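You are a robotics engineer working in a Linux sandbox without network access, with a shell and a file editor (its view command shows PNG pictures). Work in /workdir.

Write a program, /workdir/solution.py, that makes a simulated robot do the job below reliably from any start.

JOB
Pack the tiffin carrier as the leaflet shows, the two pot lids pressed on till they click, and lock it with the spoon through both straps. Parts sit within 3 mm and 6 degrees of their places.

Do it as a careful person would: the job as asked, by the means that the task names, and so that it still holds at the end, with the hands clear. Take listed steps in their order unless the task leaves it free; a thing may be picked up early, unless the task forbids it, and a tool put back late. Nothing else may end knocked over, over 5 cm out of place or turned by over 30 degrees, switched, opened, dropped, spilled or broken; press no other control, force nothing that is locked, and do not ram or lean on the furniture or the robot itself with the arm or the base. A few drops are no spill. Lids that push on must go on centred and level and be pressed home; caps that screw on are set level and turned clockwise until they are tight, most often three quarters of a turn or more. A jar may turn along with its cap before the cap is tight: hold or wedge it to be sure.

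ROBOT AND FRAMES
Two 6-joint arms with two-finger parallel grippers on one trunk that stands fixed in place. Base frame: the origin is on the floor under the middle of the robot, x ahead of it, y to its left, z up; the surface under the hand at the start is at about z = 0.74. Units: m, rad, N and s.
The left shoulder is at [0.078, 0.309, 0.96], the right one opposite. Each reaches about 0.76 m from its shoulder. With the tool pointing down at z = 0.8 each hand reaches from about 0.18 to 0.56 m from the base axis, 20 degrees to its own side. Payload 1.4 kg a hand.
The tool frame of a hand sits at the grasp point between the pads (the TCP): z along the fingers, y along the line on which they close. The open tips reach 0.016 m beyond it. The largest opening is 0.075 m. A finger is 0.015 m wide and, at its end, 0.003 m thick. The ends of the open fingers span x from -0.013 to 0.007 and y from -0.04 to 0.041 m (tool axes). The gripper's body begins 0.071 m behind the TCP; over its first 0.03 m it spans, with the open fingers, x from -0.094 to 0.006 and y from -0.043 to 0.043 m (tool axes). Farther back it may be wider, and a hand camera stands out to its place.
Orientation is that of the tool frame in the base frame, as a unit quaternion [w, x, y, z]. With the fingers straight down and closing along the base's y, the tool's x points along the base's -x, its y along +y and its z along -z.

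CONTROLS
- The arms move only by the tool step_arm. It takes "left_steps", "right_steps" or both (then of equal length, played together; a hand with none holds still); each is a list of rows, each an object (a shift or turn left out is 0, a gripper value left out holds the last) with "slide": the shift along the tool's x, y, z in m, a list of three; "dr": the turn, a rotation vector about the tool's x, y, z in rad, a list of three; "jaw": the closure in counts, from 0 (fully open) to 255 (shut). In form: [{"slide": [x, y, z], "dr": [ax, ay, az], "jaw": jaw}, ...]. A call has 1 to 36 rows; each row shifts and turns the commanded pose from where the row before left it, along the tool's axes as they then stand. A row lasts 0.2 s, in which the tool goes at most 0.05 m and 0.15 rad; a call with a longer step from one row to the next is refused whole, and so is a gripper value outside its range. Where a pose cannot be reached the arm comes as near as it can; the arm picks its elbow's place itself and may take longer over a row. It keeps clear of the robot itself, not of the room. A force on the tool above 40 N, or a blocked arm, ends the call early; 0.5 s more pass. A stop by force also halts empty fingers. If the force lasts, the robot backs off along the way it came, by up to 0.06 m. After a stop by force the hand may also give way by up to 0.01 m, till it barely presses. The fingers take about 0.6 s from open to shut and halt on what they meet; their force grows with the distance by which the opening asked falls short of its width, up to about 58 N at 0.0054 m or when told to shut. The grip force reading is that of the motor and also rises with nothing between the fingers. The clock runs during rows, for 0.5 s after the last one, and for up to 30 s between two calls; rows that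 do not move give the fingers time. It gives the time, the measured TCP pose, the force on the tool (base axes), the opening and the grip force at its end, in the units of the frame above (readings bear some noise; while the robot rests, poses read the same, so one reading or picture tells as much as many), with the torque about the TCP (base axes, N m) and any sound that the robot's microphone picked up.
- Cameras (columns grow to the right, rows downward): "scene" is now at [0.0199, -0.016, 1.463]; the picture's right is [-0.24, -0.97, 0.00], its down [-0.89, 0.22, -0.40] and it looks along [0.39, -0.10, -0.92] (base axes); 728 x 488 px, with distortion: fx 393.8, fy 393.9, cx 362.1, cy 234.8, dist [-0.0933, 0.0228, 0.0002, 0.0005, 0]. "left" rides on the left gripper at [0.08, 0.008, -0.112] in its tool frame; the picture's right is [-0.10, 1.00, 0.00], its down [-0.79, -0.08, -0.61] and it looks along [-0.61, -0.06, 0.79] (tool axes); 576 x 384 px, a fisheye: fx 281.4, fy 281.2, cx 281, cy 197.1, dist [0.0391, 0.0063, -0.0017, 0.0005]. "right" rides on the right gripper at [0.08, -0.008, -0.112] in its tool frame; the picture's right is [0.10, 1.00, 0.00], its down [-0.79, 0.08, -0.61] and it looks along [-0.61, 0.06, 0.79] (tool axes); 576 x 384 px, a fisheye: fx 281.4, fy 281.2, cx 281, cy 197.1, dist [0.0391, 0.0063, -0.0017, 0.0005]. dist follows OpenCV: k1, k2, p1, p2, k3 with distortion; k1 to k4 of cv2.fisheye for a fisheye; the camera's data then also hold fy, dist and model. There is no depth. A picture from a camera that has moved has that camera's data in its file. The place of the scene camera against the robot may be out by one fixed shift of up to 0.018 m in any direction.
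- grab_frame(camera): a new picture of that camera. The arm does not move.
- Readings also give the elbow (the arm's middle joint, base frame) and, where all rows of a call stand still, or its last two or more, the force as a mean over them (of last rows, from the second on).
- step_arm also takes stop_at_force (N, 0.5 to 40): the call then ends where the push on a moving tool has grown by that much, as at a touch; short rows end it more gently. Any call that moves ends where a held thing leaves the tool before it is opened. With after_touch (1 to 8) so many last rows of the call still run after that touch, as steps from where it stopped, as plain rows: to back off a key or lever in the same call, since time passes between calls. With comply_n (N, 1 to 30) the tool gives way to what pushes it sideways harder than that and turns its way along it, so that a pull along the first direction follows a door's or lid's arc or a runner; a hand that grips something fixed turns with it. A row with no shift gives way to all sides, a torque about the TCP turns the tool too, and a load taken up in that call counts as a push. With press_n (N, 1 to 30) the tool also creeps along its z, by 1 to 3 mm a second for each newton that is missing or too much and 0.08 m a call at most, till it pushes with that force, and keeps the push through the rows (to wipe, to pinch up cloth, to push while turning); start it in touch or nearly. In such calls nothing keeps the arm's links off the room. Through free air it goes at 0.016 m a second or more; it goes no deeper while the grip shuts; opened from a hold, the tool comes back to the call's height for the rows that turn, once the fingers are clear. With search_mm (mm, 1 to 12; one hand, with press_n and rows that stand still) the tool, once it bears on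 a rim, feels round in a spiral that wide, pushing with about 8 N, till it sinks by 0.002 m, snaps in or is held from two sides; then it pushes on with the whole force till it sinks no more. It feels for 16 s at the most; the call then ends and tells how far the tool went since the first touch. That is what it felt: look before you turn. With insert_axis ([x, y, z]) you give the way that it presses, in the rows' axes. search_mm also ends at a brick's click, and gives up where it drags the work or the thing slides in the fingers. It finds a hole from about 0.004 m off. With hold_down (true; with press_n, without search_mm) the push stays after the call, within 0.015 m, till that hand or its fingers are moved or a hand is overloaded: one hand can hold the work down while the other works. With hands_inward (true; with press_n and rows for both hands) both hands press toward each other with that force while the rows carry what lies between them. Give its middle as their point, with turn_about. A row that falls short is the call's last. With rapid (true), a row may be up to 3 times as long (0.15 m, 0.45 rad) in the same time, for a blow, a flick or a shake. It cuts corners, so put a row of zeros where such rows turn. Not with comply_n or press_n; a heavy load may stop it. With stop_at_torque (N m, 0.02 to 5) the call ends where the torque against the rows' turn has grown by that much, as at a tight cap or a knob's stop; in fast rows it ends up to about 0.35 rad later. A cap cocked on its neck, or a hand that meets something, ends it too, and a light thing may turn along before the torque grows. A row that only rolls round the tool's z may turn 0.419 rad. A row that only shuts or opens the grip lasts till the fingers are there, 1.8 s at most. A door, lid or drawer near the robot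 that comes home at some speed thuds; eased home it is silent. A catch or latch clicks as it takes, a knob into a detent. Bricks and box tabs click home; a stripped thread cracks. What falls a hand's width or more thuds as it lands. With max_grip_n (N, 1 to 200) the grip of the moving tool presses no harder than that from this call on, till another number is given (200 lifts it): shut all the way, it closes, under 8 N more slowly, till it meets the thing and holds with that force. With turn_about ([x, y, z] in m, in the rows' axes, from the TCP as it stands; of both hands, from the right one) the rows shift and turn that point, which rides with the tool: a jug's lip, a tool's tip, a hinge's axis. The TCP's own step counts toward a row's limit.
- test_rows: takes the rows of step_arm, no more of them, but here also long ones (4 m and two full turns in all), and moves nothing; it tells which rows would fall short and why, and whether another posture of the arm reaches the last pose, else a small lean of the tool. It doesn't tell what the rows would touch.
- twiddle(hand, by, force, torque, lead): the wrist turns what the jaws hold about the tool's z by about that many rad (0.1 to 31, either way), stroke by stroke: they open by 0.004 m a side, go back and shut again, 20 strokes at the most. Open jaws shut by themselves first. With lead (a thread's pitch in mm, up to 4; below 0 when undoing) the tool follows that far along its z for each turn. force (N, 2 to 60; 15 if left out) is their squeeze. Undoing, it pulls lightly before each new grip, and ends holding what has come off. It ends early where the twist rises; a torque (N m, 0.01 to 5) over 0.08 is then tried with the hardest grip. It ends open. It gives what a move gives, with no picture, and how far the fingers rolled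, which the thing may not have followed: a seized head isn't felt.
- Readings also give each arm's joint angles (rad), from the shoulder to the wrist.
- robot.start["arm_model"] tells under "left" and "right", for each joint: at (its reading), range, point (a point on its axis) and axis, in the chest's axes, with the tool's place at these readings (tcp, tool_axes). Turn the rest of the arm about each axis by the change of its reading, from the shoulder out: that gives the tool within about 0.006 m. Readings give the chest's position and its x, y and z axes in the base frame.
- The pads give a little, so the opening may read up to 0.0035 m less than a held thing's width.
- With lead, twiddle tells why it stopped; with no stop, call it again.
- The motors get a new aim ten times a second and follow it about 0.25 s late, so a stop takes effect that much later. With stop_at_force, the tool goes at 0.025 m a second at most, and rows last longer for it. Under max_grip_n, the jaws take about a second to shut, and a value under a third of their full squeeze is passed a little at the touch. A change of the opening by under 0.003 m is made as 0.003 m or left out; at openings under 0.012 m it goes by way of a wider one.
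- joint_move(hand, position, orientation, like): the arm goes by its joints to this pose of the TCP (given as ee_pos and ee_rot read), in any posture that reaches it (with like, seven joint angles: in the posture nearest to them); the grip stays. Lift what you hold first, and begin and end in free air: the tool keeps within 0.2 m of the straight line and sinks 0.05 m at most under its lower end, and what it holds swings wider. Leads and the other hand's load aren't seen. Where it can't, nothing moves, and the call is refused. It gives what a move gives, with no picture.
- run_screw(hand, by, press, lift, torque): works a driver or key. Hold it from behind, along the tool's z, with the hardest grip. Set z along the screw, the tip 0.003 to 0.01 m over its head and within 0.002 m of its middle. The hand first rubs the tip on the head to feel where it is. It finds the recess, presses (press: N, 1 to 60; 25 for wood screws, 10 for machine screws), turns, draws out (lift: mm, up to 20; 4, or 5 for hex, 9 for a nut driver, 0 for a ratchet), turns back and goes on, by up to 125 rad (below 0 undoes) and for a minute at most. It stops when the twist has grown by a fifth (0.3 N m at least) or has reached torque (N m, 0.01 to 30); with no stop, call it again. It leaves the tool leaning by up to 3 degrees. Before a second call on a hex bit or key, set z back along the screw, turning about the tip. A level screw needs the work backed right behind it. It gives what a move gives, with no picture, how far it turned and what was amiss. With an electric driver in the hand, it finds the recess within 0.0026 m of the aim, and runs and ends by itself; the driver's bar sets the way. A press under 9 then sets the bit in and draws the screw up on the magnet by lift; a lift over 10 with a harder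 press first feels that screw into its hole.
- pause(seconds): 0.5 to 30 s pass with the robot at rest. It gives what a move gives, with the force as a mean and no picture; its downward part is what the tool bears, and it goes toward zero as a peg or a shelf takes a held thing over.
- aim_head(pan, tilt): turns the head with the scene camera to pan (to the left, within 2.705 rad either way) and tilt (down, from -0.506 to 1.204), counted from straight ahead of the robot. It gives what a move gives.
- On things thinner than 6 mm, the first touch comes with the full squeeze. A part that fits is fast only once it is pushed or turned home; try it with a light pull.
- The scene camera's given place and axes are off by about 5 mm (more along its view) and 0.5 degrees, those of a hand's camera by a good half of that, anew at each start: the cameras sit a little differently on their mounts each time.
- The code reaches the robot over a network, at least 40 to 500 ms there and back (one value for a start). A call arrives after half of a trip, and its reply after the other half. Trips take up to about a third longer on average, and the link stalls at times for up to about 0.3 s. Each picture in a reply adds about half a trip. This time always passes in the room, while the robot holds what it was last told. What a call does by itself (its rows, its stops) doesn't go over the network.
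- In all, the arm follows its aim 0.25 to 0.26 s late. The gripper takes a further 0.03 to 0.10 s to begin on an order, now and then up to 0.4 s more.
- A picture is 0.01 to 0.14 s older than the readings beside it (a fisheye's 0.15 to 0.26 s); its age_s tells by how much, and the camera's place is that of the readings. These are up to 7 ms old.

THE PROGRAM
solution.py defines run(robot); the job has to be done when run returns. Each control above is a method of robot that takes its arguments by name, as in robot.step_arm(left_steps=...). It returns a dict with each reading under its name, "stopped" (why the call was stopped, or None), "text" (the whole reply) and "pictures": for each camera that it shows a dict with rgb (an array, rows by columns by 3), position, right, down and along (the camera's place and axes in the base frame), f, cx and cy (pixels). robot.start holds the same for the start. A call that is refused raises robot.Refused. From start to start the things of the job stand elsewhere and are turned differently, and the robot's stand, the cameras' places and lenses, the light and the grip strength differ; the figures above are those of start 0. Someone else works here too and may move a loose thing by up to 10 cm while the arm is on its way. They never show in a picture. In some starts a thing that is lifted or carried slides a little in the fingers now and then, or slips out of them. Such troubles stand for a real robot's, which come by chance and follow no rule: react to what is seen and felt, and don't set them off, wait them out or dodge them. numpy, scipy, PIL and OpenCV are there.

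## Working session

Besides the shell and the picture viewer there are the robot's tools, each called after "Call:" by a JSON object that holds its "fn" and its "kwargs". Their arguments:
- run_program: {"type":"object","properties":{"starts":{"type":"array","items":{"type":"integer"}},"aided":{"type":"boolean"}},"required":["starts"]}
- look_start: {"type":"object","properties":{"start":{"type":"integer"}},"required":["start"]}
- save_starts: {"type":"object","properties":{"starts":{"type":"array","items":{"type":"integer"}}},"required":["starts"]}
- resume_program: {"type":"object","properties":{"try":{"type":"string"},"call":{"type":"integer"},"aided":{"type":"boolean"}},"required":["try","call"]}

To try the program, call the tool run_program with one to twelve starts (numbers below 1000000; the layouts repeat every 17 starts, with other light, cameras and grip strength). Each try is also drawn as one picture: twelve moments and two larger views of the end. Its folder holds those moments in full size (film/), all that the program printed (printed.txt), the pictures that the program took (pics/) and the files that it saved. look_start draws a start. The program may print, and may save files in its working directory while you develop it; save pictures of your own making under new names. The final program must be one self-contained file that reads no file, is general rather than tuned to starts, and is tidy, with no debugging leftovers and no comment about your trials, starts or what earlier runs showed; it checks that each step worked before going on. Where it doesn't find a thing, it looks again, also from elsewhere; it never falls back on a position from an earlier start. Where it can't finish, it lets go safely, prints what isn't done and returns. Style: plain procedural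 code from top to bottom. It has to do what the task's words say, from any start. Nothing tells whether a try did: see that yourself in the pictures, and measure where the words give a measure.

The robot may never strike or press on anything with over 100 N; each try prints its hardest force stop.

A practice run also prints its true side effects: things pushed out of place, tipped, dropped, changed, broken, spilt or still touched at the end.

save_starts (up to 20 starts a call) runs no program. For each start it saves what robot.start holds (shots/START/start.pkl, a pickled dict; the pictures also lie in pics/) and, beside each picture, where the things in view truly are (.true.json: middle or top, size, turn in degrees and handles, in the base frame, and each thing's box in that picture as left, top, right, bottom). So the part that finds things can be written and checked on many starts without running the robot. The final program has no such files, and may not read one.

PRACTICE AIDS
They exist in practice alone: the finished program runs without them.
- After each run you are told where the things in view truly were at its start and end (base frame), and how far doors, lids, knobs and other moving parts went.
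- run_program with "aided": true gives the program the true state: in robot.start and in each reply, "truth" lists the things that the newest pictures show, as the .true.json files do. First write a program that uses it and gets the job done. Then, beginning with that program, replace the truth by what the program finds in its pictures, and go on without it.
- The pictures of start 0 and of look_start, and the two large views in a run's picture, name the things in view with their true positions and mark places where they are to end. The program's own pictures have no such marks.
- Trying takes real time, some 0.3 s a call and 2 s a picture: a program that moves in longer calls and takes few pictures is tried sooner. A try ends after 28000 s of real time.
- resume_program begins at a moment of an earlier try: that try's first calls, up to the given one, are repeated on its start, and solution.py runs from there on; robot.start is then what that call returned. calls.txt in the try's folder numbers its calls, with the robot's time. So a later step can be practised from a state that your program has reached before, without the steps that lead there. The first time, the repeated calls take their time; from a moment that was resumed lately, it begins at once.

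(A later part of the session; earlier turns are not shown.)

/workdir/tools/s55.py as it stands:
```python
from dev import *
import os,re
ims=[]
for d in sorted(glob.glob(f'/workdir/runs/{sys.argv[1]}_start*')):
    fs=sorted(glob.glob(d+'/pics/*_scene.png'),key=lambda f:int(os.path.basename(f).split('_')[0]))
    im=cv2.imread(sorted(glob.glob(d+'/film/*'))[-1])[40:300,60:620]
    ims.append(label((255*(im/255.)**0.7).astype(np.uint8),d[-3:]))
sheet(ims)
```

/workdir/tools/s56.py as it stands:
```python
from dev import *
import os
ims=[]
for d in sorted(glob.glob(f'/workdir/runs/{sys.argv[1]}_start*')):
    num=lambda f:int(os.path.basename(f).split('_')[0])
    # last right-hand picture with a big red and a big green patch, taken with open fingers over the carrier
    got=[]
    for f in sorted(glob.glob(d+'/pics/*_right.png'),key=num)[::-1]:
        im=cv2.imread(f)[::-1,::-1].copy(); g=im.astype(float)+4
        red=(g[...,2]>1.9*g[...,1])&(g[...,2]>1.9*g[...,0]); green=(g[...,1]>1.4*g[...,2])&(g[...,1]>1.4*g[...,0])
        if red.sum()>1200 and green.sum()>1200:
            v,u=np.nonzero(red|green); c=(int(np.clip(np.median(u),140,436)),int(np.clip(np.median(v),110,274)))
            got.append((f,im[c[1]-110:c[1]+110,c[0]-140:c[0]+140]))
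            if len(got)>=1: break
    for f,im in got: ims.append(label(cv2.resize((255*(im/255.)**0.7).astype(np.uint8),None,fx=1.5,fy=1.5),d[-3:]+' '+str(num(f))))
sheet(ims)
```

View /workdir/view/a.png

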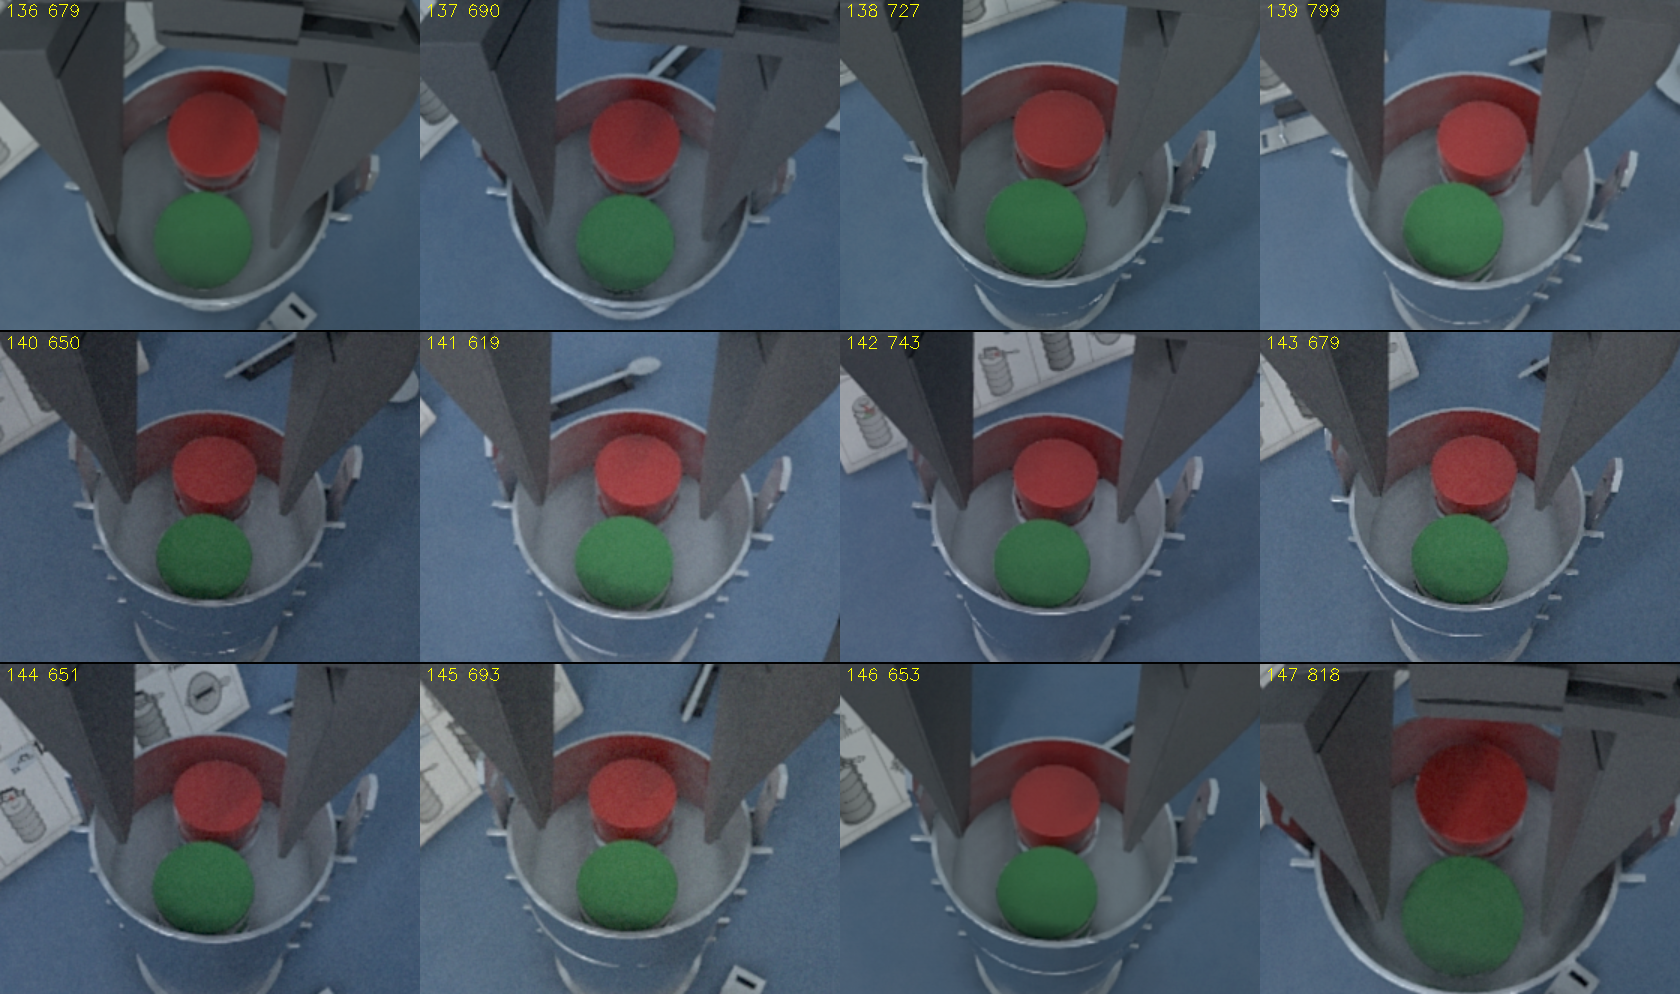

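Call:
{"fn": "run_program", "kwargs": {"starts": [148,149,150,151,152,153,154,155,156,157,158,159]}}

```text
start 148: the program ran to its end; ended at 1349 s after 795 calls; force stops 0; side effects: none; picture: runs/036_start148/film.png
truly, at the start (base frame, m): tiffin frame middle [0.424, -0.16, 0.854], turned -97.0 degrees; rice tier middle [0.494, -0.006, 0.765], turned -94.0 degrees; inner lid middle [0.248, -0.329, 0.747], turned -173.0 degrees; curry tier middle [0.567, 0.172, 0.765], turned -116.0 degrees; inner lid middle [0.412, -0.447, 0.747], turned -84.0 degrees; chapati tier middle [0.307, 0.014, 0.765], turned -93.0 degrees; inner lid middle [0.5, -0.315, 0.747], turned -96.0 degrees; empty tier middle [0.312, 0.181, 0.765], turned -96.0 degrees; green chutney pot middle [0.197, 0.211, 0.753], turned 7.0 degrees; red pickle pot middle [0.473, 0.321, 0.753], turned -23.0 degrees; top lid middle [0.328, -0.618, 0.75], turned 29.0 degrees; carrying handle middle [0.284, -0.147, 0.764], turned -99.0 degrees; locking spoon middle [0.526, -0.502, 0.756], turned -107.0 degrees; green pot lid middle [0.231, -0.442, 0.745], turned 72.0 degrees; red pot lid middle [0.541, -0.199, 0.745], turned 178.0 degrees; spoon rest middle [0.528, -0.498, 0.748], turned -107.0 degrees
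truly, at the end (base frame, m): tiffin frame middle [0.389, -0.135, 0.854], turned -139.0 degrees; rice tier middle [0.39, -0.134, 0.77], turned -139.0 degrees; curry tier middle [0.39, -0.133, 0.815], turned -139.0 degrees; chapati tier middle [0.39, -0.133, 0.86], turned -139.0 degrees; empty tier middle [0.389, -0.134, 0.905], turned -139.0 degrees; top lid middle [0.39, -0.134, 0.935], turned 99.0 degrees; carrying handle middle [0.389, -0.134, 0.97], turned -140.0 degrees; locking spoon middle [0.378, -0.145, 0.95], turned -139.0 degrees; urn lid middle [0.34, 0.62, 0.759], turned -90.0 degrees; sealing ring middle [0.345, 0.43, 0.745], turned -90.0 degrees
Mishap: the right hand does not get to the red lid.
Mishap: the right hand does not get to the red lid.
The carrier is packed and locked.

start 149: the program ran to its end; ended at 1992 s after 1043 calls; force stops 0; side effects: none; picture: runs/036_start149/film.png
truly, at the start (base frame, m): tiffin frame middle [0.455, -0.102, 0.854], turned -94.0 degrees; rice tier middle [0.538, 0.094, 0.765], turned -109.0 degrees; inner lid middle [0.383, -0.251, 0.747], turned 103.0 degrees; curry tier middle [0.72, 0.169, 0.765], turned -126.0 degrees; inner lid middle [0.475, -0.391, 0.747], turned -80.0 degrees; chapati tier middle [0.39, 0.075, 0.765], turned -90.0 degrees; inner lid middle [0.518, -0.256, 0.747], turned -84.0 degrees; empty tier middle [0.303, 0.238, 0.765], turned -99.0 degrees; green chutney pot middle [0.427, 0.311, 0.753], turned -101.0 degrees; red pickle pot middle [0.637, 0.324, 0.753], turned 158.0 degrees; top lid middle [0.371, -0.55, 0.75], turned 109.0 degrees; carrying handle middle [0.337, -0.093, 0.764], turned -94.0 degrees; locking spoon middle [0.597, -0.457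, 0.756], turned -94.0 degrees; green pot lid middle [0.283, 0.051, 0.745], turned -82.0 degrees; red pot lid middle [0.268, -0.213, 0.745], turned -59.0 degrees; sealing ring middle [0.395, 0.48, 0.745], turned -90.0 degrees
truly, at the end (base frame, m): tiffin frame middle [0.429, -0.128, 0.854], turned -139.0 degrees; rice tier middle [0.43, -0.128, 0.77], turned 40.0 degrees; curry tier middle [0.43, -0.128, 0.815], turned 40.0 degrees; chapati tier middle [0.43, -0.127, 0.86], turned -140.0 degrees; empty tier middle [0.43, -0.128, 0.905], turned -140.0 degrees; top lid middle [0.431, -0.128, 0.935], turned 172.0 degrees; carrying handle middle [0.429, -0.127, 0.97], turned -140.0 degrees; locking spoon middle [0.417, -0.138, 0.95], turned -140.0 degrees
The carrier is packed and locked.

start 150: the program ran to its end; ended at 1449 s after 812 calls; force stops 0; side effects: none; picture: runs/036_start150/film.png
truly, at the start (base frame, m): tiffin frame middle [0.397, -0.02, 0.854], turned -92.0 degrees; rice tier middle [0.507, 0.173, 0.765], turned -62.0 degrees; inner lid middle [0.405, -0.163, 0.747], turned -90.0 degrees; curry tier middle [0.467, 0.351, 0.765], turned -92.0 degrees; inner lid middle [0.381, -0.301, 0.747], turned -103.0 degrees; chapati tier middle [0.323, 0.171, 0.765], turned -110.0 degrees; inner lid middle [0.546, 0.015, 0.747], turned -172.0 degrees; empty tier middle [0.263, 0.346, 0.765], turned 1.0 degrees; green chutney pot middle [0.626, 0.332, 0.753], turned -123.0 degrees; red pickle pot middle [0.651, 0.516, 0.753], turned 61.0 degrees; top lid middle [0.412, -0.441, 0.75], turned 1.0 degrees; carrying handle middle [0.295, 0.0, 0.764], turned -90.0 degrees; locking spoon middle [0.556, -0.321, 0.756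], turned -83.0 degrees; green pot lid middle [0.237, 0.014, 0.745], turned -95.0 degrees; red pot lid middle [0.19, -0.063, 0.745], turned 2.0 degrees; sealing ring middle [0.345, 0.58, 0.745], turned -90.0 degrees
truly, at the end (base frame, m): tiffin frame middle [0.379, -0.123, 0.854], turned -136.0 degrees; rice tier middle [0.38, -0.123, 0.77], turned -136.0 degrees; curry tier middle [0.381, -0.122, 0.815], turned 44.0 degrees; chapati tier middle [0.38, -0.121, 0.86], turned -136.0 degrees; empty tier middle [0.379, -0.123, 0.905], turned -137.0 degrees; top lid middle [0.38, -0.123, 0.935], turned 50.0 degrees; carrying handle middle [0.38, -0.122, 0.97], turned -136.0 degrees; locking spoon middle [0.368, -0.133, 0.95], turned -136.0 degrees; sealing ring middle [0.345, 0.58, 0.745], turned -90.0 degrees
Mishap: the frame is not where it was.
The carrier is packed and locked.

start 151: the program ran to its end; ended at 1628 s after 784 calls; force stops 0; side effects: none; picture: runs/036_start151/film.png
truly, at the start (base frame, m): tiffin frame middle [0.41, -0.107, 0.854], turned -89.0 degrees; rice tier middle [0.499, 0.051, 0.765], turned -82.0 degrees; inner lid middle [0.342, -0.262, 0.747], turned -84.0 degrees; curry tier middle [0.547, 0.224, 0.765], turned 147.0 degrees; inner lid middle [0.448, -0.412, 0.747], turned -99.0 degrees; chapati tier middle [0.326, 0.088, 0.765], turned -88.0 degrees; inner lid middle [0.525, -0.255, 0.747], turned -75.0 degrees; empty tier middle [0.298, 0.243, 0.765], turned -86.0 degrees; green chutney pot middle [0.405, 0.313, 0.753], turned -127.0 degrees; red pickle pot middle [0.478, 0.368, 0.753], turned 135.0 degrees; top lid middle [0.466, -0.549, 0.75], turned -97.0 degrees; carrying handle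 middle [0.268, -0.071, 0.764], turned -94.0 degrees; locking spoon middle [0.623, -0.44, 0.756], turned -126.0 degrees; green pot lid middle [0.241, -0.38, 0.745], turned 113.0 degrees; red pot lid middle [0.211, -0.206, 0.745], turned 174.0 degrees; spoon rest middle [0.626, -0.436, 0.748], turned -126.0 degrees
truly, at the end (base frame, m): tiffin frame middle [0.389, -0.12, 0.854], turned -135.0 degrees; rice tier middle [0.39, -0.119, 0.77], turned -136.0 degrees; curry tier middle [0.39, -0.119, 0.815], turned 44.0 degrees; chapati tier middle [0.39, -0.118, 0.86], turned -136.0 degrees; empty tier middle [0.39, -0.119, 0.905], turned -136.0 degrees; top lid middle [0.391, -0.119, 0.935], turned -43.0 degrees; carrying handle middle [0.389, -0.12, 0.97], turned -136.0 degrees; locking spoon middle [0.379, -0.13, 0.95], turned -136.0 degrees; sealing ring middle [0.345, 0.48, 0.745], turned -90.0 degrees; urn lid middle [0.34, 0.67, 0.759], turned -90.0 degrees
The carrier is packed and locked.

start 152: the program ran to its end; ended at 1364 s after 823 calls; force stops 0; side effects: none; picture: runs/036_start152/film.png
truly, at the start (base frame, m): tiffin frame middle [0.466, -0.149, 0.854], turned -91.0 degrees; rice tier middle [0.515, 0.012, 0.765], turned -88.0 degrees; inner lid middle [0.334, -0.307, 0.747], turned -106.0 degrees; curry tier middle [0.549, 0.163, 0.765], turned 90.0 degrees; inner lid middle [0.412, -0.454, 0.747], turned -88.0 degrees; chapati tier middle [0.308, 0.023, 0.765], turned 155.0 degrees; inner lid middle [0.53, -0.289, 0.747], turned -97.0 degrees; empty tier middle [0.317, 0.216, 0.765], turned -95.0 degrees; green chutney pot middle [0.658, 0.303, 0.753], turned -91.0 degrees; red pickle pot middle [0.597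, 0.316, 0.753], turned 176.0 degrees; top lid middle [0.397, -0.667, 0.75], turned 119.0 degrees; carrying handle middle [0.335, -0.146, 0.764], turned -100.0 degrees; locking spoon middle [0.569, -0.463, 0.756], turned -98.0 degrees; green pot lid middle [0.262, -0.111, 0.745], turned -69.0 degrees; red pot lid middle [0.594, -0.153, 0.745], turned -177.0 degrees; spoon rest middle [0.569, -0.459, 0.748], turned -98.0 degrees
truly, at the end (base frame, m): tiffin frame middle [0.419, -0.206, 0.854], turned -149.0 degrees; rice tier middle [0.419, -0.206, 0.77], turned -149.0 degrees; curry tier middle [0.42, -0.205, 0.815], turned 31.0 degrees; chapati tier middle [0.421, -0.205, 0.86], turned -150.0 degrees; empty tier middle [0.421, -0.206, 0.905], turned -149.0 degrees; top lid middle [0.421, -0.207, 0.935], turned 173.0 degrees; carrying handle middle [0.42, -0.206, 0.97], turned -148.0 degrees; locking spoon middle [0.409, -0.214, 0.95], turned -149.0 degrees
Mishap: the inner lid 2 is not where it was.
The carrier is packed and locked.

start 153: the program ran to its end; ended at 1330 s after 834 calls; force stops 0; side effects: none; picture: runs/036_start153/film.png
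truly, at the start (base frame, m): tiffin frame middle [0.441, -0.11, 0.854], turned -86.0 degrees; rice tier middle [0.498, 0.046, 0.765], turned -90.0 degrees; inner lid middle [0.256, -0.259, 0.747], turned 100.0 degrees; curry tier middle [0.524, 0.21, 0.765], turned 106.0 degrees; inner lid middle [0.408, -0.381, 0.747], turned -78.0 degrees; chapati tier middle [0.33, 0.077, 0.765], turned -94.0 degrees; inner lid middle [0.494, -0.246, 0.747], turned -87.0 degrees; empty tier middle [0.355, 0.225, 0.765], turned 4.0 degrees; green chutney pot middle [0.399, 0.351, 0.753], turned -78.0 degrees; red pickle pot middle [0.668, 0.288, 0.753], turned -113.0 degrees; top lid middle [0.269, -0.502, 0.75], turned 85.0 degrees; carrying handle middle [0.314, -0.09, 0.764], turned -87.0 degrees; locking spoon middle [0.534, -0.476, 0.756], turned -72.0 degrees; green pot lid middle [0.22, 0.036, 0.745], turned -87.0 degrees; red pot lid middle [0.197, -0.039, 0.745], turned -87.0 degrees; sealing ring middle [0.345, 0.48, 0.745], turned -90.0 degrees
truly, at the end (base frame, m): tiffin frame middle [0.417, -0.132, 0.854], turned -139.0 degrees; rice tier middle [0.418, -0.132, 0.77], turned -139.0 degrees; curry tier middle [0.418, -0.132, 0.815], turned 41.0 degrees; chapati tier middle [0.418, -0.131, 0.86], turned -139.0 degrees; empty tier middle [0.418, -0.132, 0.905], turned -139.0 degrees; top lid middle [0.419, -0.132, 0.935], turned 176.0 degrees; carrying handle middle [0.418, -0.131, 0.97], turned -140.0 degrees; locking spoon middle [0.407, -0.141, 0.95], turned -138.0 degrees; sealing ring middle [0.345, 0.48, 0.745], turned -90.0 degrees; urn lid middle [0.34, 0.67, 0.759], turned -90.0 degrees
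The carrier is packed and locked.

start 154: the program ran to its end; ended at 1506 s after 798 calls; force stops 0; side effects: none; picture: runs/036_start154/film.png
truly, at the start (base frame, m): tiffin frame middle [0.391, 0.005, 0.854], turned -90.0 degrees; rice tier middle [0.539, 0.062, 0.765], turned -99.0 degrees; inner lid middle [0.288, -0.135, 0.747], turned 91.0 degrees; curry tier middle [0.49, 0.315, 0.765], turned -90.0 degrees; inner lid middle [0.401, -0.31, 0.747], turned -99.0 degrees; chapati tier middle [0.312, 0.178, 0.765], turned 29.0 degrees; inner lid middle [0.533, -0.136, 0.747], turned -89.0 degrees; empty tier middle [0.3, 0.342, 0.765], turned -2.0 degrees; green chutney pot middle [0.466, 0.425, 0.753], turned 34.0 degrees; red pickle pot middle [0.632, 0.327, 0.753], turned -130.0 degrees; top lid middle [0.358, -0.447, 0.75], turned -172.0 degrees; carrying handle middle [0.281, 0.005, 0.764], turned -88.0 degrees; locking spoon middle [0.5, -0.385, 0.756], turned -91.0 degrees; green pot lid middle [0.193, -0.183, 0.745], turned -84.0 degrees; red pot lid middle [0.197, -0.022, 0.745], turned -81.0 degrees; spoon rest middle [0.501, -0.381, 0.748], turned -91.0 degrees
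truly, at the end (base frame, m): tiffin frame middle [0.41, -0.174, 0.854], turned -146.0 degrees; rice tier middle [0.411, -0.174, 0.77], turned -145.0 degrees; curry tier middle [0.411, -0.173, 0.815], turned -145.0 degrees; chapati tier middle [0.411, -0.174, 0.86], turned 34.0 degrees; empty tier middle [0.412, -0.174, 0.905], turned -145.0 degrees; top lid middle [0.412, -0.174, 0.935], turned -130.0 degrees; carrying handle middle [0.41, -0.175, 0.97], turned -146.0 degrees; locking spoon middle [0.397, -0.183, 0.95], turned -146.0 degrees; sealing ring middle [0.345, 0.58, 0.745], turned -90.0 degrees
Mishap: the frame is not where it was.
The carrier is packed and locked.

start 155: the program ran to its end; ended at 1518 s after 840 calls; force stops 0; side effects: none; picture: runs/036_start155/film.png
truly, at the start (base frame, m): tiffin frame middle [0.508, -0.058, 0.854], turned -177.0 degrees; rice tier middle [0.505, 0.119, 0.765], turned -90.0 degrees; inner lid middle [0.336, -0.205, 0.747], turned -86.0 degrees; curry tier middle [0.517, 0.282, 0.765], turned 151.0 degrees; inner lid middle [0.468, -0.347, 0.747], turned -88.0 degrees; chapati tier middle [0.298, 0.141, 0.765], turned 10.0 degrees; inner lid middle [0.509, -0.207, 0.747], turned -115.0 degrees; empty tier middle [0.32, 0.291, 0.765], turned -8.0 degrees; green chutney pot middle [0.408, 0.405, 0.753], turned -167.0 degrees; red pickle pot middle [0.747, 0.279, 0.753], turned -117.0 degrees; top lid middle [0.4, -0.553, 0.75], turned -137.0 degrees; carrying handle middle [0.377, -0.058, 0.764], turned -96.0 degrees; locking spoon middle [0.58, -0.391, 0.756], turned -91.0 degrees; green pot lid middle [0.313, 0.026, 0.745], turned -82.0 degrees; red pot lid middle [0.318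, -0.319, 0.745], turned -169.0 degrees; spoon rest middle [0.58, -0.386, 0.748], turned -91.0 degrees
truly, at the end (base frame, m): tiffin frame middle [0.362, -0.077, 0.854], turned 53.0 degrees; rice tier middle [0.363, -0.076, 0.77], turned -128.0 degrees; curry tier middle [0.362, -0.077, 0.815], turned 53.0 degrees; chapati tier middle [0.363, -0.077, 0.86], turned -127.0 degrees; empty tier middle [0.362, -0.077, 0.905], turned -128.0 degrees; top lid middle [0.362, -0.076, 0.935], turned -67.0 degrees; carrying handle middle [0.362, -0.076, 0.97], turned -128.0 degrees; locking spoon middle [0.353, -0.088, 0.95], turned -127.0 degrees; sealing ring middle [0.395, 0.53, 0.745], turned -90.0 degrees
Mishap: the rice tier is not where it was.
The carrier is packed and locked.

start 156: the program ran to its end; ended at 1760 s after 1031 calls; force stops 0; side effects: none; picture: runs/036_start156/film.png
truly, at the start (base frame, m): tiffin frame middle [0.459, 0.004, 0.854], turned -87.0 degrees; rice tier middle [0.55, 0.15, 0.765], turned -90.0 degrees; inner lid middle [0.385, -0.148, 0.747], turned -157.0 degrees; curry tier middle [0.554, 0.324, 0.765], turned -87.0 degrees; inner lid middle [0.369, -0.321, 0.747], turned -115.0 degrees; chapati tier middle [0.363, 0.147, 0.765], turned 3.0 degrees; inner lid middle [0.698, -0.267, 0.747], turned -72.0 degrees; empty tier middle [0.333, 0.32, 0.765], turned -171.0 degrees; green chutney pot middle [0.7, 0.353, 0.753], turned 148.0 degrees; red pickle pot middle [0.634, 0.461, 0.753], turned 76.0 degrees; top lid middle [0.453, -0.486, 0.75], turned -173.0 degrees; carrying handle middle [0.586, -0.065, 0.764], turned -97.0 degrees; locking spoon middle [0.553, -0.37, 0.756], turned -91.0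 degrees; green pot lid middle [0.308, 0.036, 0.745], turned -80.0 degrees; red pot lid middle [0.264, -0.031, 0.745], turned -94.0 degrees; sealing ring middle [0.395, 0.58, 0.745], turned -90.0 degrees
truly, at the end (base frame, m): tiffin frame middle [0.375, -0.109, 0.854], turned -134.0 degrees; rice tier middle [0.377, -0.109, 0.77], turned -134.0 degrees; curry tier middle [0.377, -0.109, 0.815], turned -133.0 degrees; chapati tier middle [0.377, -0.109, 0.86], turned 47.0 degrees; empty tier middle [0.377, -0.109, 0.905], turned 47.0 degrees; top lid middle [0.378, -0.108, 0.935], turned -126.0 degrees; carrying handle middle [0.376, -0.108, 0.97], turned -133.0 degrees; locking spoon middle [0.365, -0.119, 0.95], turned -133.0 degrees; sealing ring middle [0.395, 0.58, 0.745], turned -90.0 degrees
Mishap: the inner lid 1 is not where it was.
Mishap: the green pot is not where it was.
Mishap: the green pot is not where it was.
The carrier is packed and locked.

start 157: the program ran to its end; ended at 1319 s after 830 calls; force stops 0; side effects: none; picture: runs/036_start157/film.png
truly, at the start (base frame, m): tiffin frame middle [0.465, -0.051, 0.854], turned -91.0 degrees; rice tier middle [0.503, 0.103, 0.765], turned -92.0 degrees; inner lid middle [0.278, -0.49, 0.747], turned 157.0 degrees; curry tier middle [0.524, 0.259, 0.765], turned -93.0 degrees; inner lid middle [0.34, -0.322, 0.747], turned -75.0 degrees; chapati tier middle [0.325, 0.099, 0.765], turned 179.0 degrees; inner lid middle [0.518, -0.242, 0.747], turned 164.0 degrees; empty tier middle [0.335, 0.289, 0.765], turned -134.0 degrees; green chutney pot middle [0.653, 0.272, 0.753], turned -132.0 degrees; red pickle pot middle [0.746, 0.332, 0.753], turned 6.0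 degrees; top lid middle [0.474, -0.508, 0.75], turned 91.0 degrees; carrying handle middle [0.364, -0.074, 0.764], turned -96.0 degrees; locking spoon middle [0.595, -0.414, 0.756], turned -88.0 degrees; green pot lid middle [0.253, -0.051, 0.745], turned -59.0 degrees; red pot lid middle [0.264, -0.13, 0.745], turned 157.0 degrees; sealing ring middle [0.395, 0.53, 0.745], turned -90.0 degrees
truly, at the end (base frame, m): tiffin frame middle [0.381, -0.122, 0.854], turned -135.0 degrees; rice tier middle [0.383, -0.122, 0.77], turned -135.0 degrees; curry tier middle [0.383, -0.121, 0.815], turned -136.0 degrees; chapati tier middle [0.383, -0.122, 0.86], turned -136.0 degrees; empty tier middle [0.382, -0.122, 0.905], turned 44.0 degrees; top lid middle [0.383, -0.121, 0.935], turned 144.0 degrees; carrying handle middle [0.382, -0.122, 0.97], turned -135.0 degrees; locking spoon middle [0.372, -0.133, 0.95], turned -135.0 degrees; sealing ring middle [0.395, 0.53, 0.745], turned -90.0 degrees
The carrier is packed and locked.

start 158: the program ran to its end; ended at 1338 s after 823 calls; force stops 0; side effects: none; picture: runs/036_start158/film.png
truly, at the start (base frame, m): tiffin frame middle [0.51, -0.1, 0.854], turned -90.0 degrees; rice tier middle [0.601, 0.056, 0.765], turned -91.0 degrees; inner lid middle [0.374, -0.261, 0.747], turned -92.0 degrees; curry tier middle [0.582, 0.208, 0.765], turned -89.0 degrees; inner lid middle [0.379, -0.41, 0.747], turned -90.0 degrees; chapati tier middle [0.402, 0.059, 0.765], turned 175.0 degrees; inner lid middle [0.554, -0.246, 0.747], turned -178.0 degrees; empty tier middle [0.412, 0.231, 0.765], turned -166.0 degrees; green chutney pot middle [0.566, 0.329, 0.753], turned -34.0 degrees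; red pickle pot middle [0.711, 0.227, 0.753], turned 113.0 degrees; top lid middle [0.404, -0.591, 0.75], turned -101.0 degrees; carrying handle middle [0.381, -0.097, 0.764], turned -85.0 degrees; locking spoon middle [0.582, -0.446, 0.756], turned -119.0 degrees; green pot lid middle [0.304, -0.048, 0.745], turned -102.0 degrees; red pot lid middle [0.301, -0.122, 0.745], turned -103.0 degrees; sealing ring middle [0.445, 0.48, 0.745], turned -90.0 degrees
truly, at the end (base frame, m): tiffin frame middle [0.419, -0.272, 0.854], turned -160.0 degrees; rice tier middle [0.419, -0.272, 0.77], turned -160.0 degrees; curry tier middle [0.419, -0.272, 0.815], turned -160.0 degrees; chapati tier middle [0.42, -0.272, 0.86], turned -161.0 degrees; empty tier middle [0.419, -0.271, 0.905], turned 19.0 degrees; top lid middle [0.42, -0.272, 0.935], turned -68.0 degrees; carrying handle middle [0.419, -0.271, 0.97], turned -160.0 degrees; locking spoon middle [0.405, -0.276, 0.95], turned -161.0 degrees
Mishap: the red pot is not where it was.
Mishap: the red pot is not where it was.
The carrier is packed and locked.

start 159: the program ran to its end; ended at 1462 s after 841 calls; force stops 0; side effects: none; picture: runs/036_start159/film.png
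truly, at the start (base frame, m): tiffin frame middle [0.409, -0.002, 0.854], turned -98.0 degrees; rice tier middle [0.5, 0.15, 0.765], turned -90.0 degrees; inner lid middle [0.266, -0.244, 0.747], turned -171.0 degrees; curry tier middle [0.492, 0.312, 0.765], turned -89.0 degrees; inner lid middle [0.405, -0.284, 0.747], turned -82.0 degrees; chapati tier middle [0.342, 0.149, 0.765], turned -8.0 degrees; inner lid middle [0.464, -0.141, 0.747], turned -89.0 degrees; empty tier middle [0.334, 0.335, 0.765], turned -80.0 degrees; green chutney pot middle [0.616, 0.33, 0.753], turned -112.0 degrees; red pickle pot middle [0.618, 0.426, 0.753], turned 180.0 degrees; top lid middle [0.317, -0.489, 0.75], turned -52.0 degrees; carrying handle middle [0.261, -0.025, 0.764], turned -92.0 degrees; locking spoon middle [0.514, -0.363, 0.756], turned -79.0 degrees; green pot lid middle [0.347, -0.126, 0.745], turned -149.0 degrees; red pot lid middle [0.529, -0.039, 0.745], turned -176.0 degrees; sealing ring middle [0.345, 0.58, 0.745], turned -90.0 degrees
truly, at the end (base frame, m): tiffin frame middle [0.363, -0.021, 0.854], turned -122.0 degrees; rice tier middle [0.363, -0.02, 0.77], turned -122.0 degrees; curry tier middle [0.363, -0.021, 0.815], turned -123.0 degrees; chapati tier middle [0.364, -0.02, 0.86], turned -123.0 degrees; empty tier middle [0.362, -0.02, 0.905], turned 57.0 degrees; top lid middle [0.363, -0.02, 0.935], turned 20.0 degrees; carrying handle middle [0.364, -0.02, 0.97], turned -122.0 degrees; locking spoon middle [0.355, -0.033, 0.95], turned -122.0 degrees; sealing ring middle [0.345, 0.58, 0.745], turned -90.0 degrees
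Mishap: the curry tier is not where it was.
The carrier is packed and locked.
```

```bash
cd /workdir/tools; python s55.py 036; cp ../view/a.png ../view/ends.png; python s56.py 036; cd ..; cmp solution.py tools/final_v2.py && cmp solution.py runs/036_start159/solution.py && echo same; grep -nEi "trial|debug|earlier run|truth|pickle\.|import (os|sys|json|time)|open\(" solution.py; grep -n "print(" solution.py
```

```text
same
2286:            print(f'Mishap: {trouble}.')
2302:        print('The carrier is packed and locked.')
2306:        print(f'Stopped ({trouble}). Not in place: {left_over or "nothing"}.')
```

View /workdir/view/ends.png

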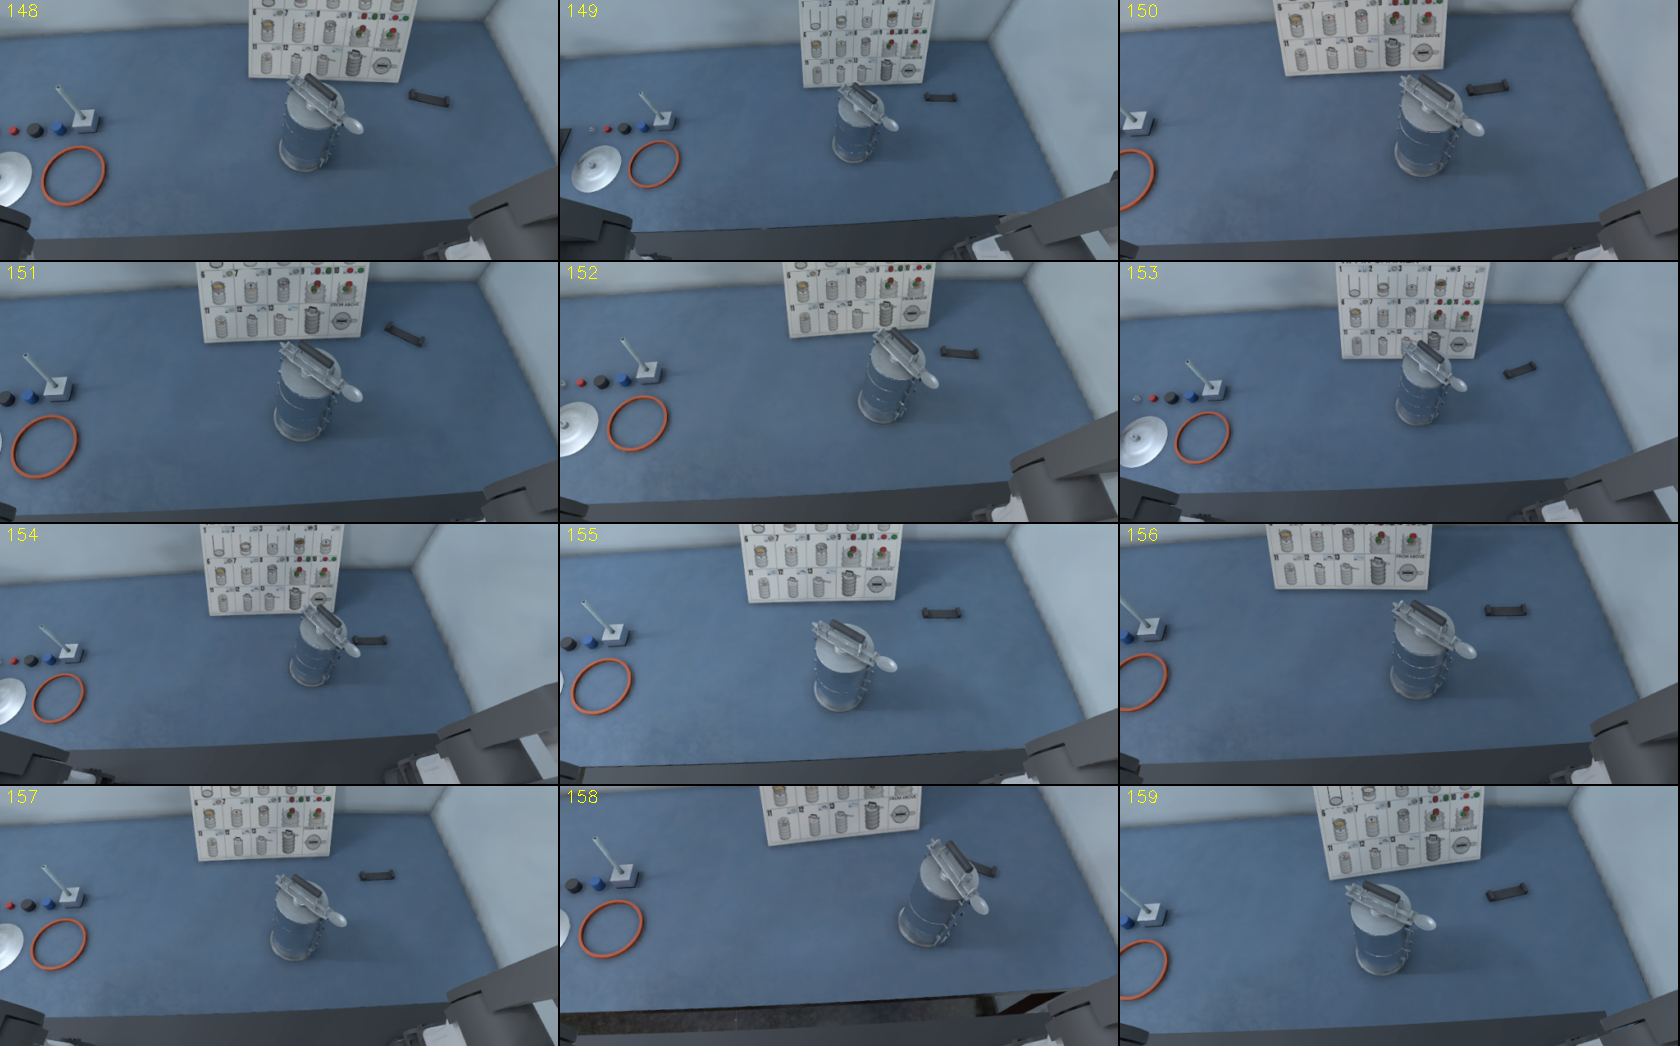

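View /workdir/view/a.png

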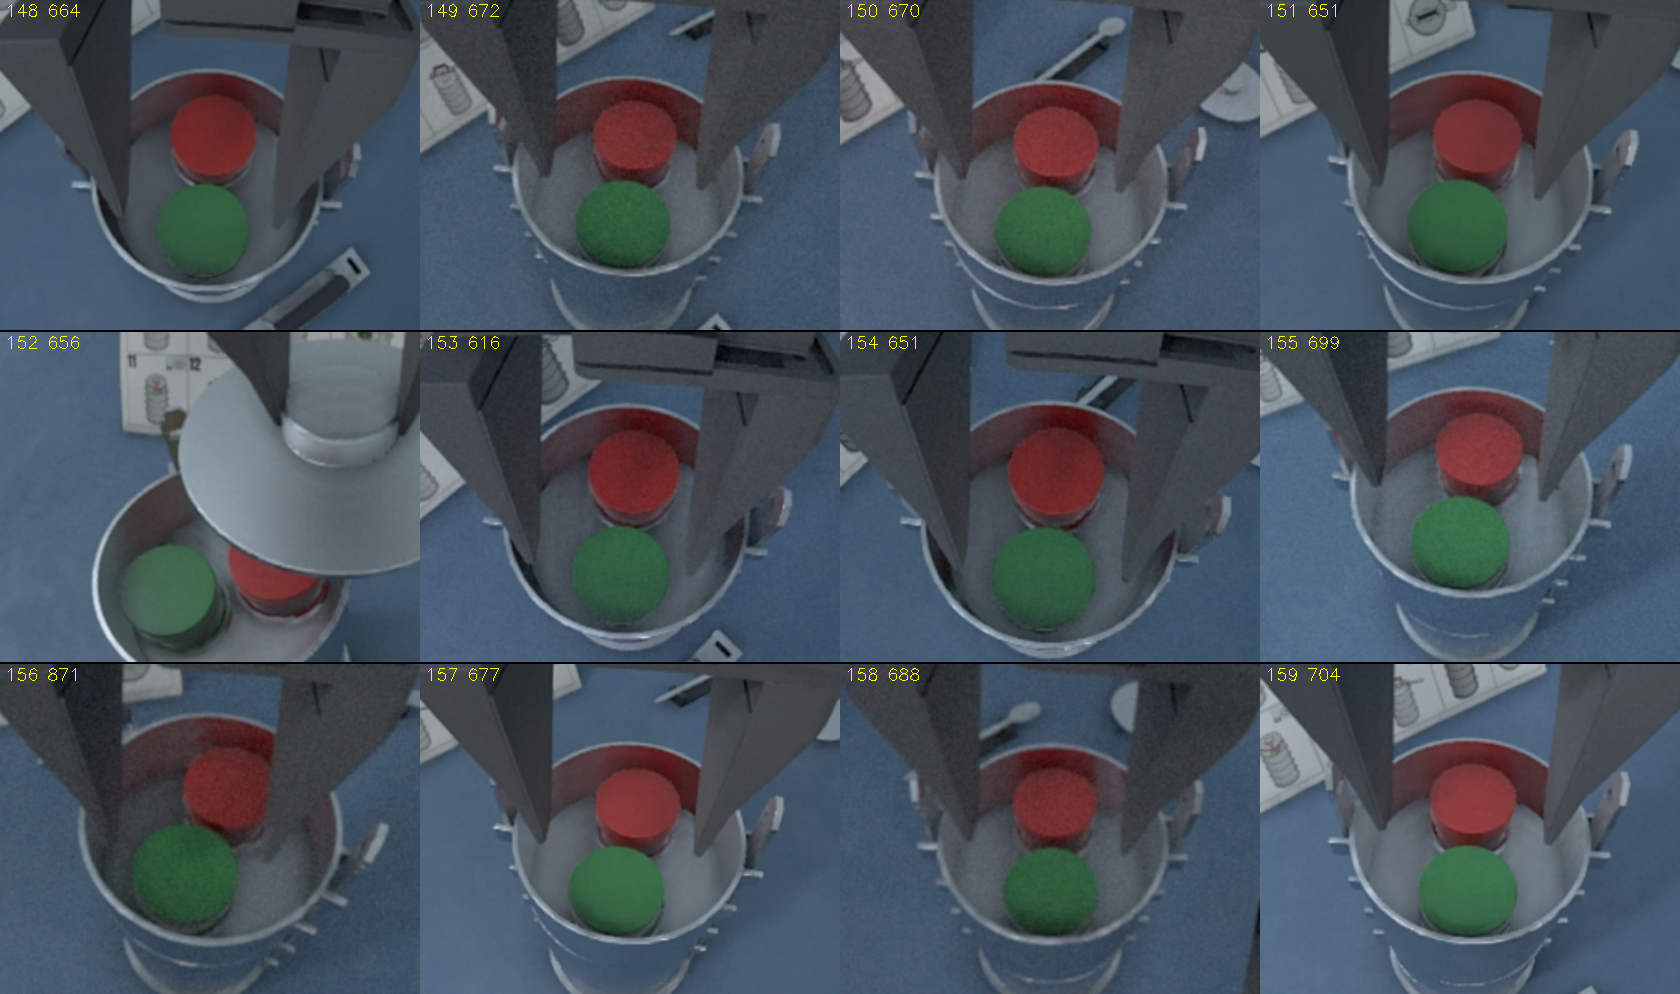

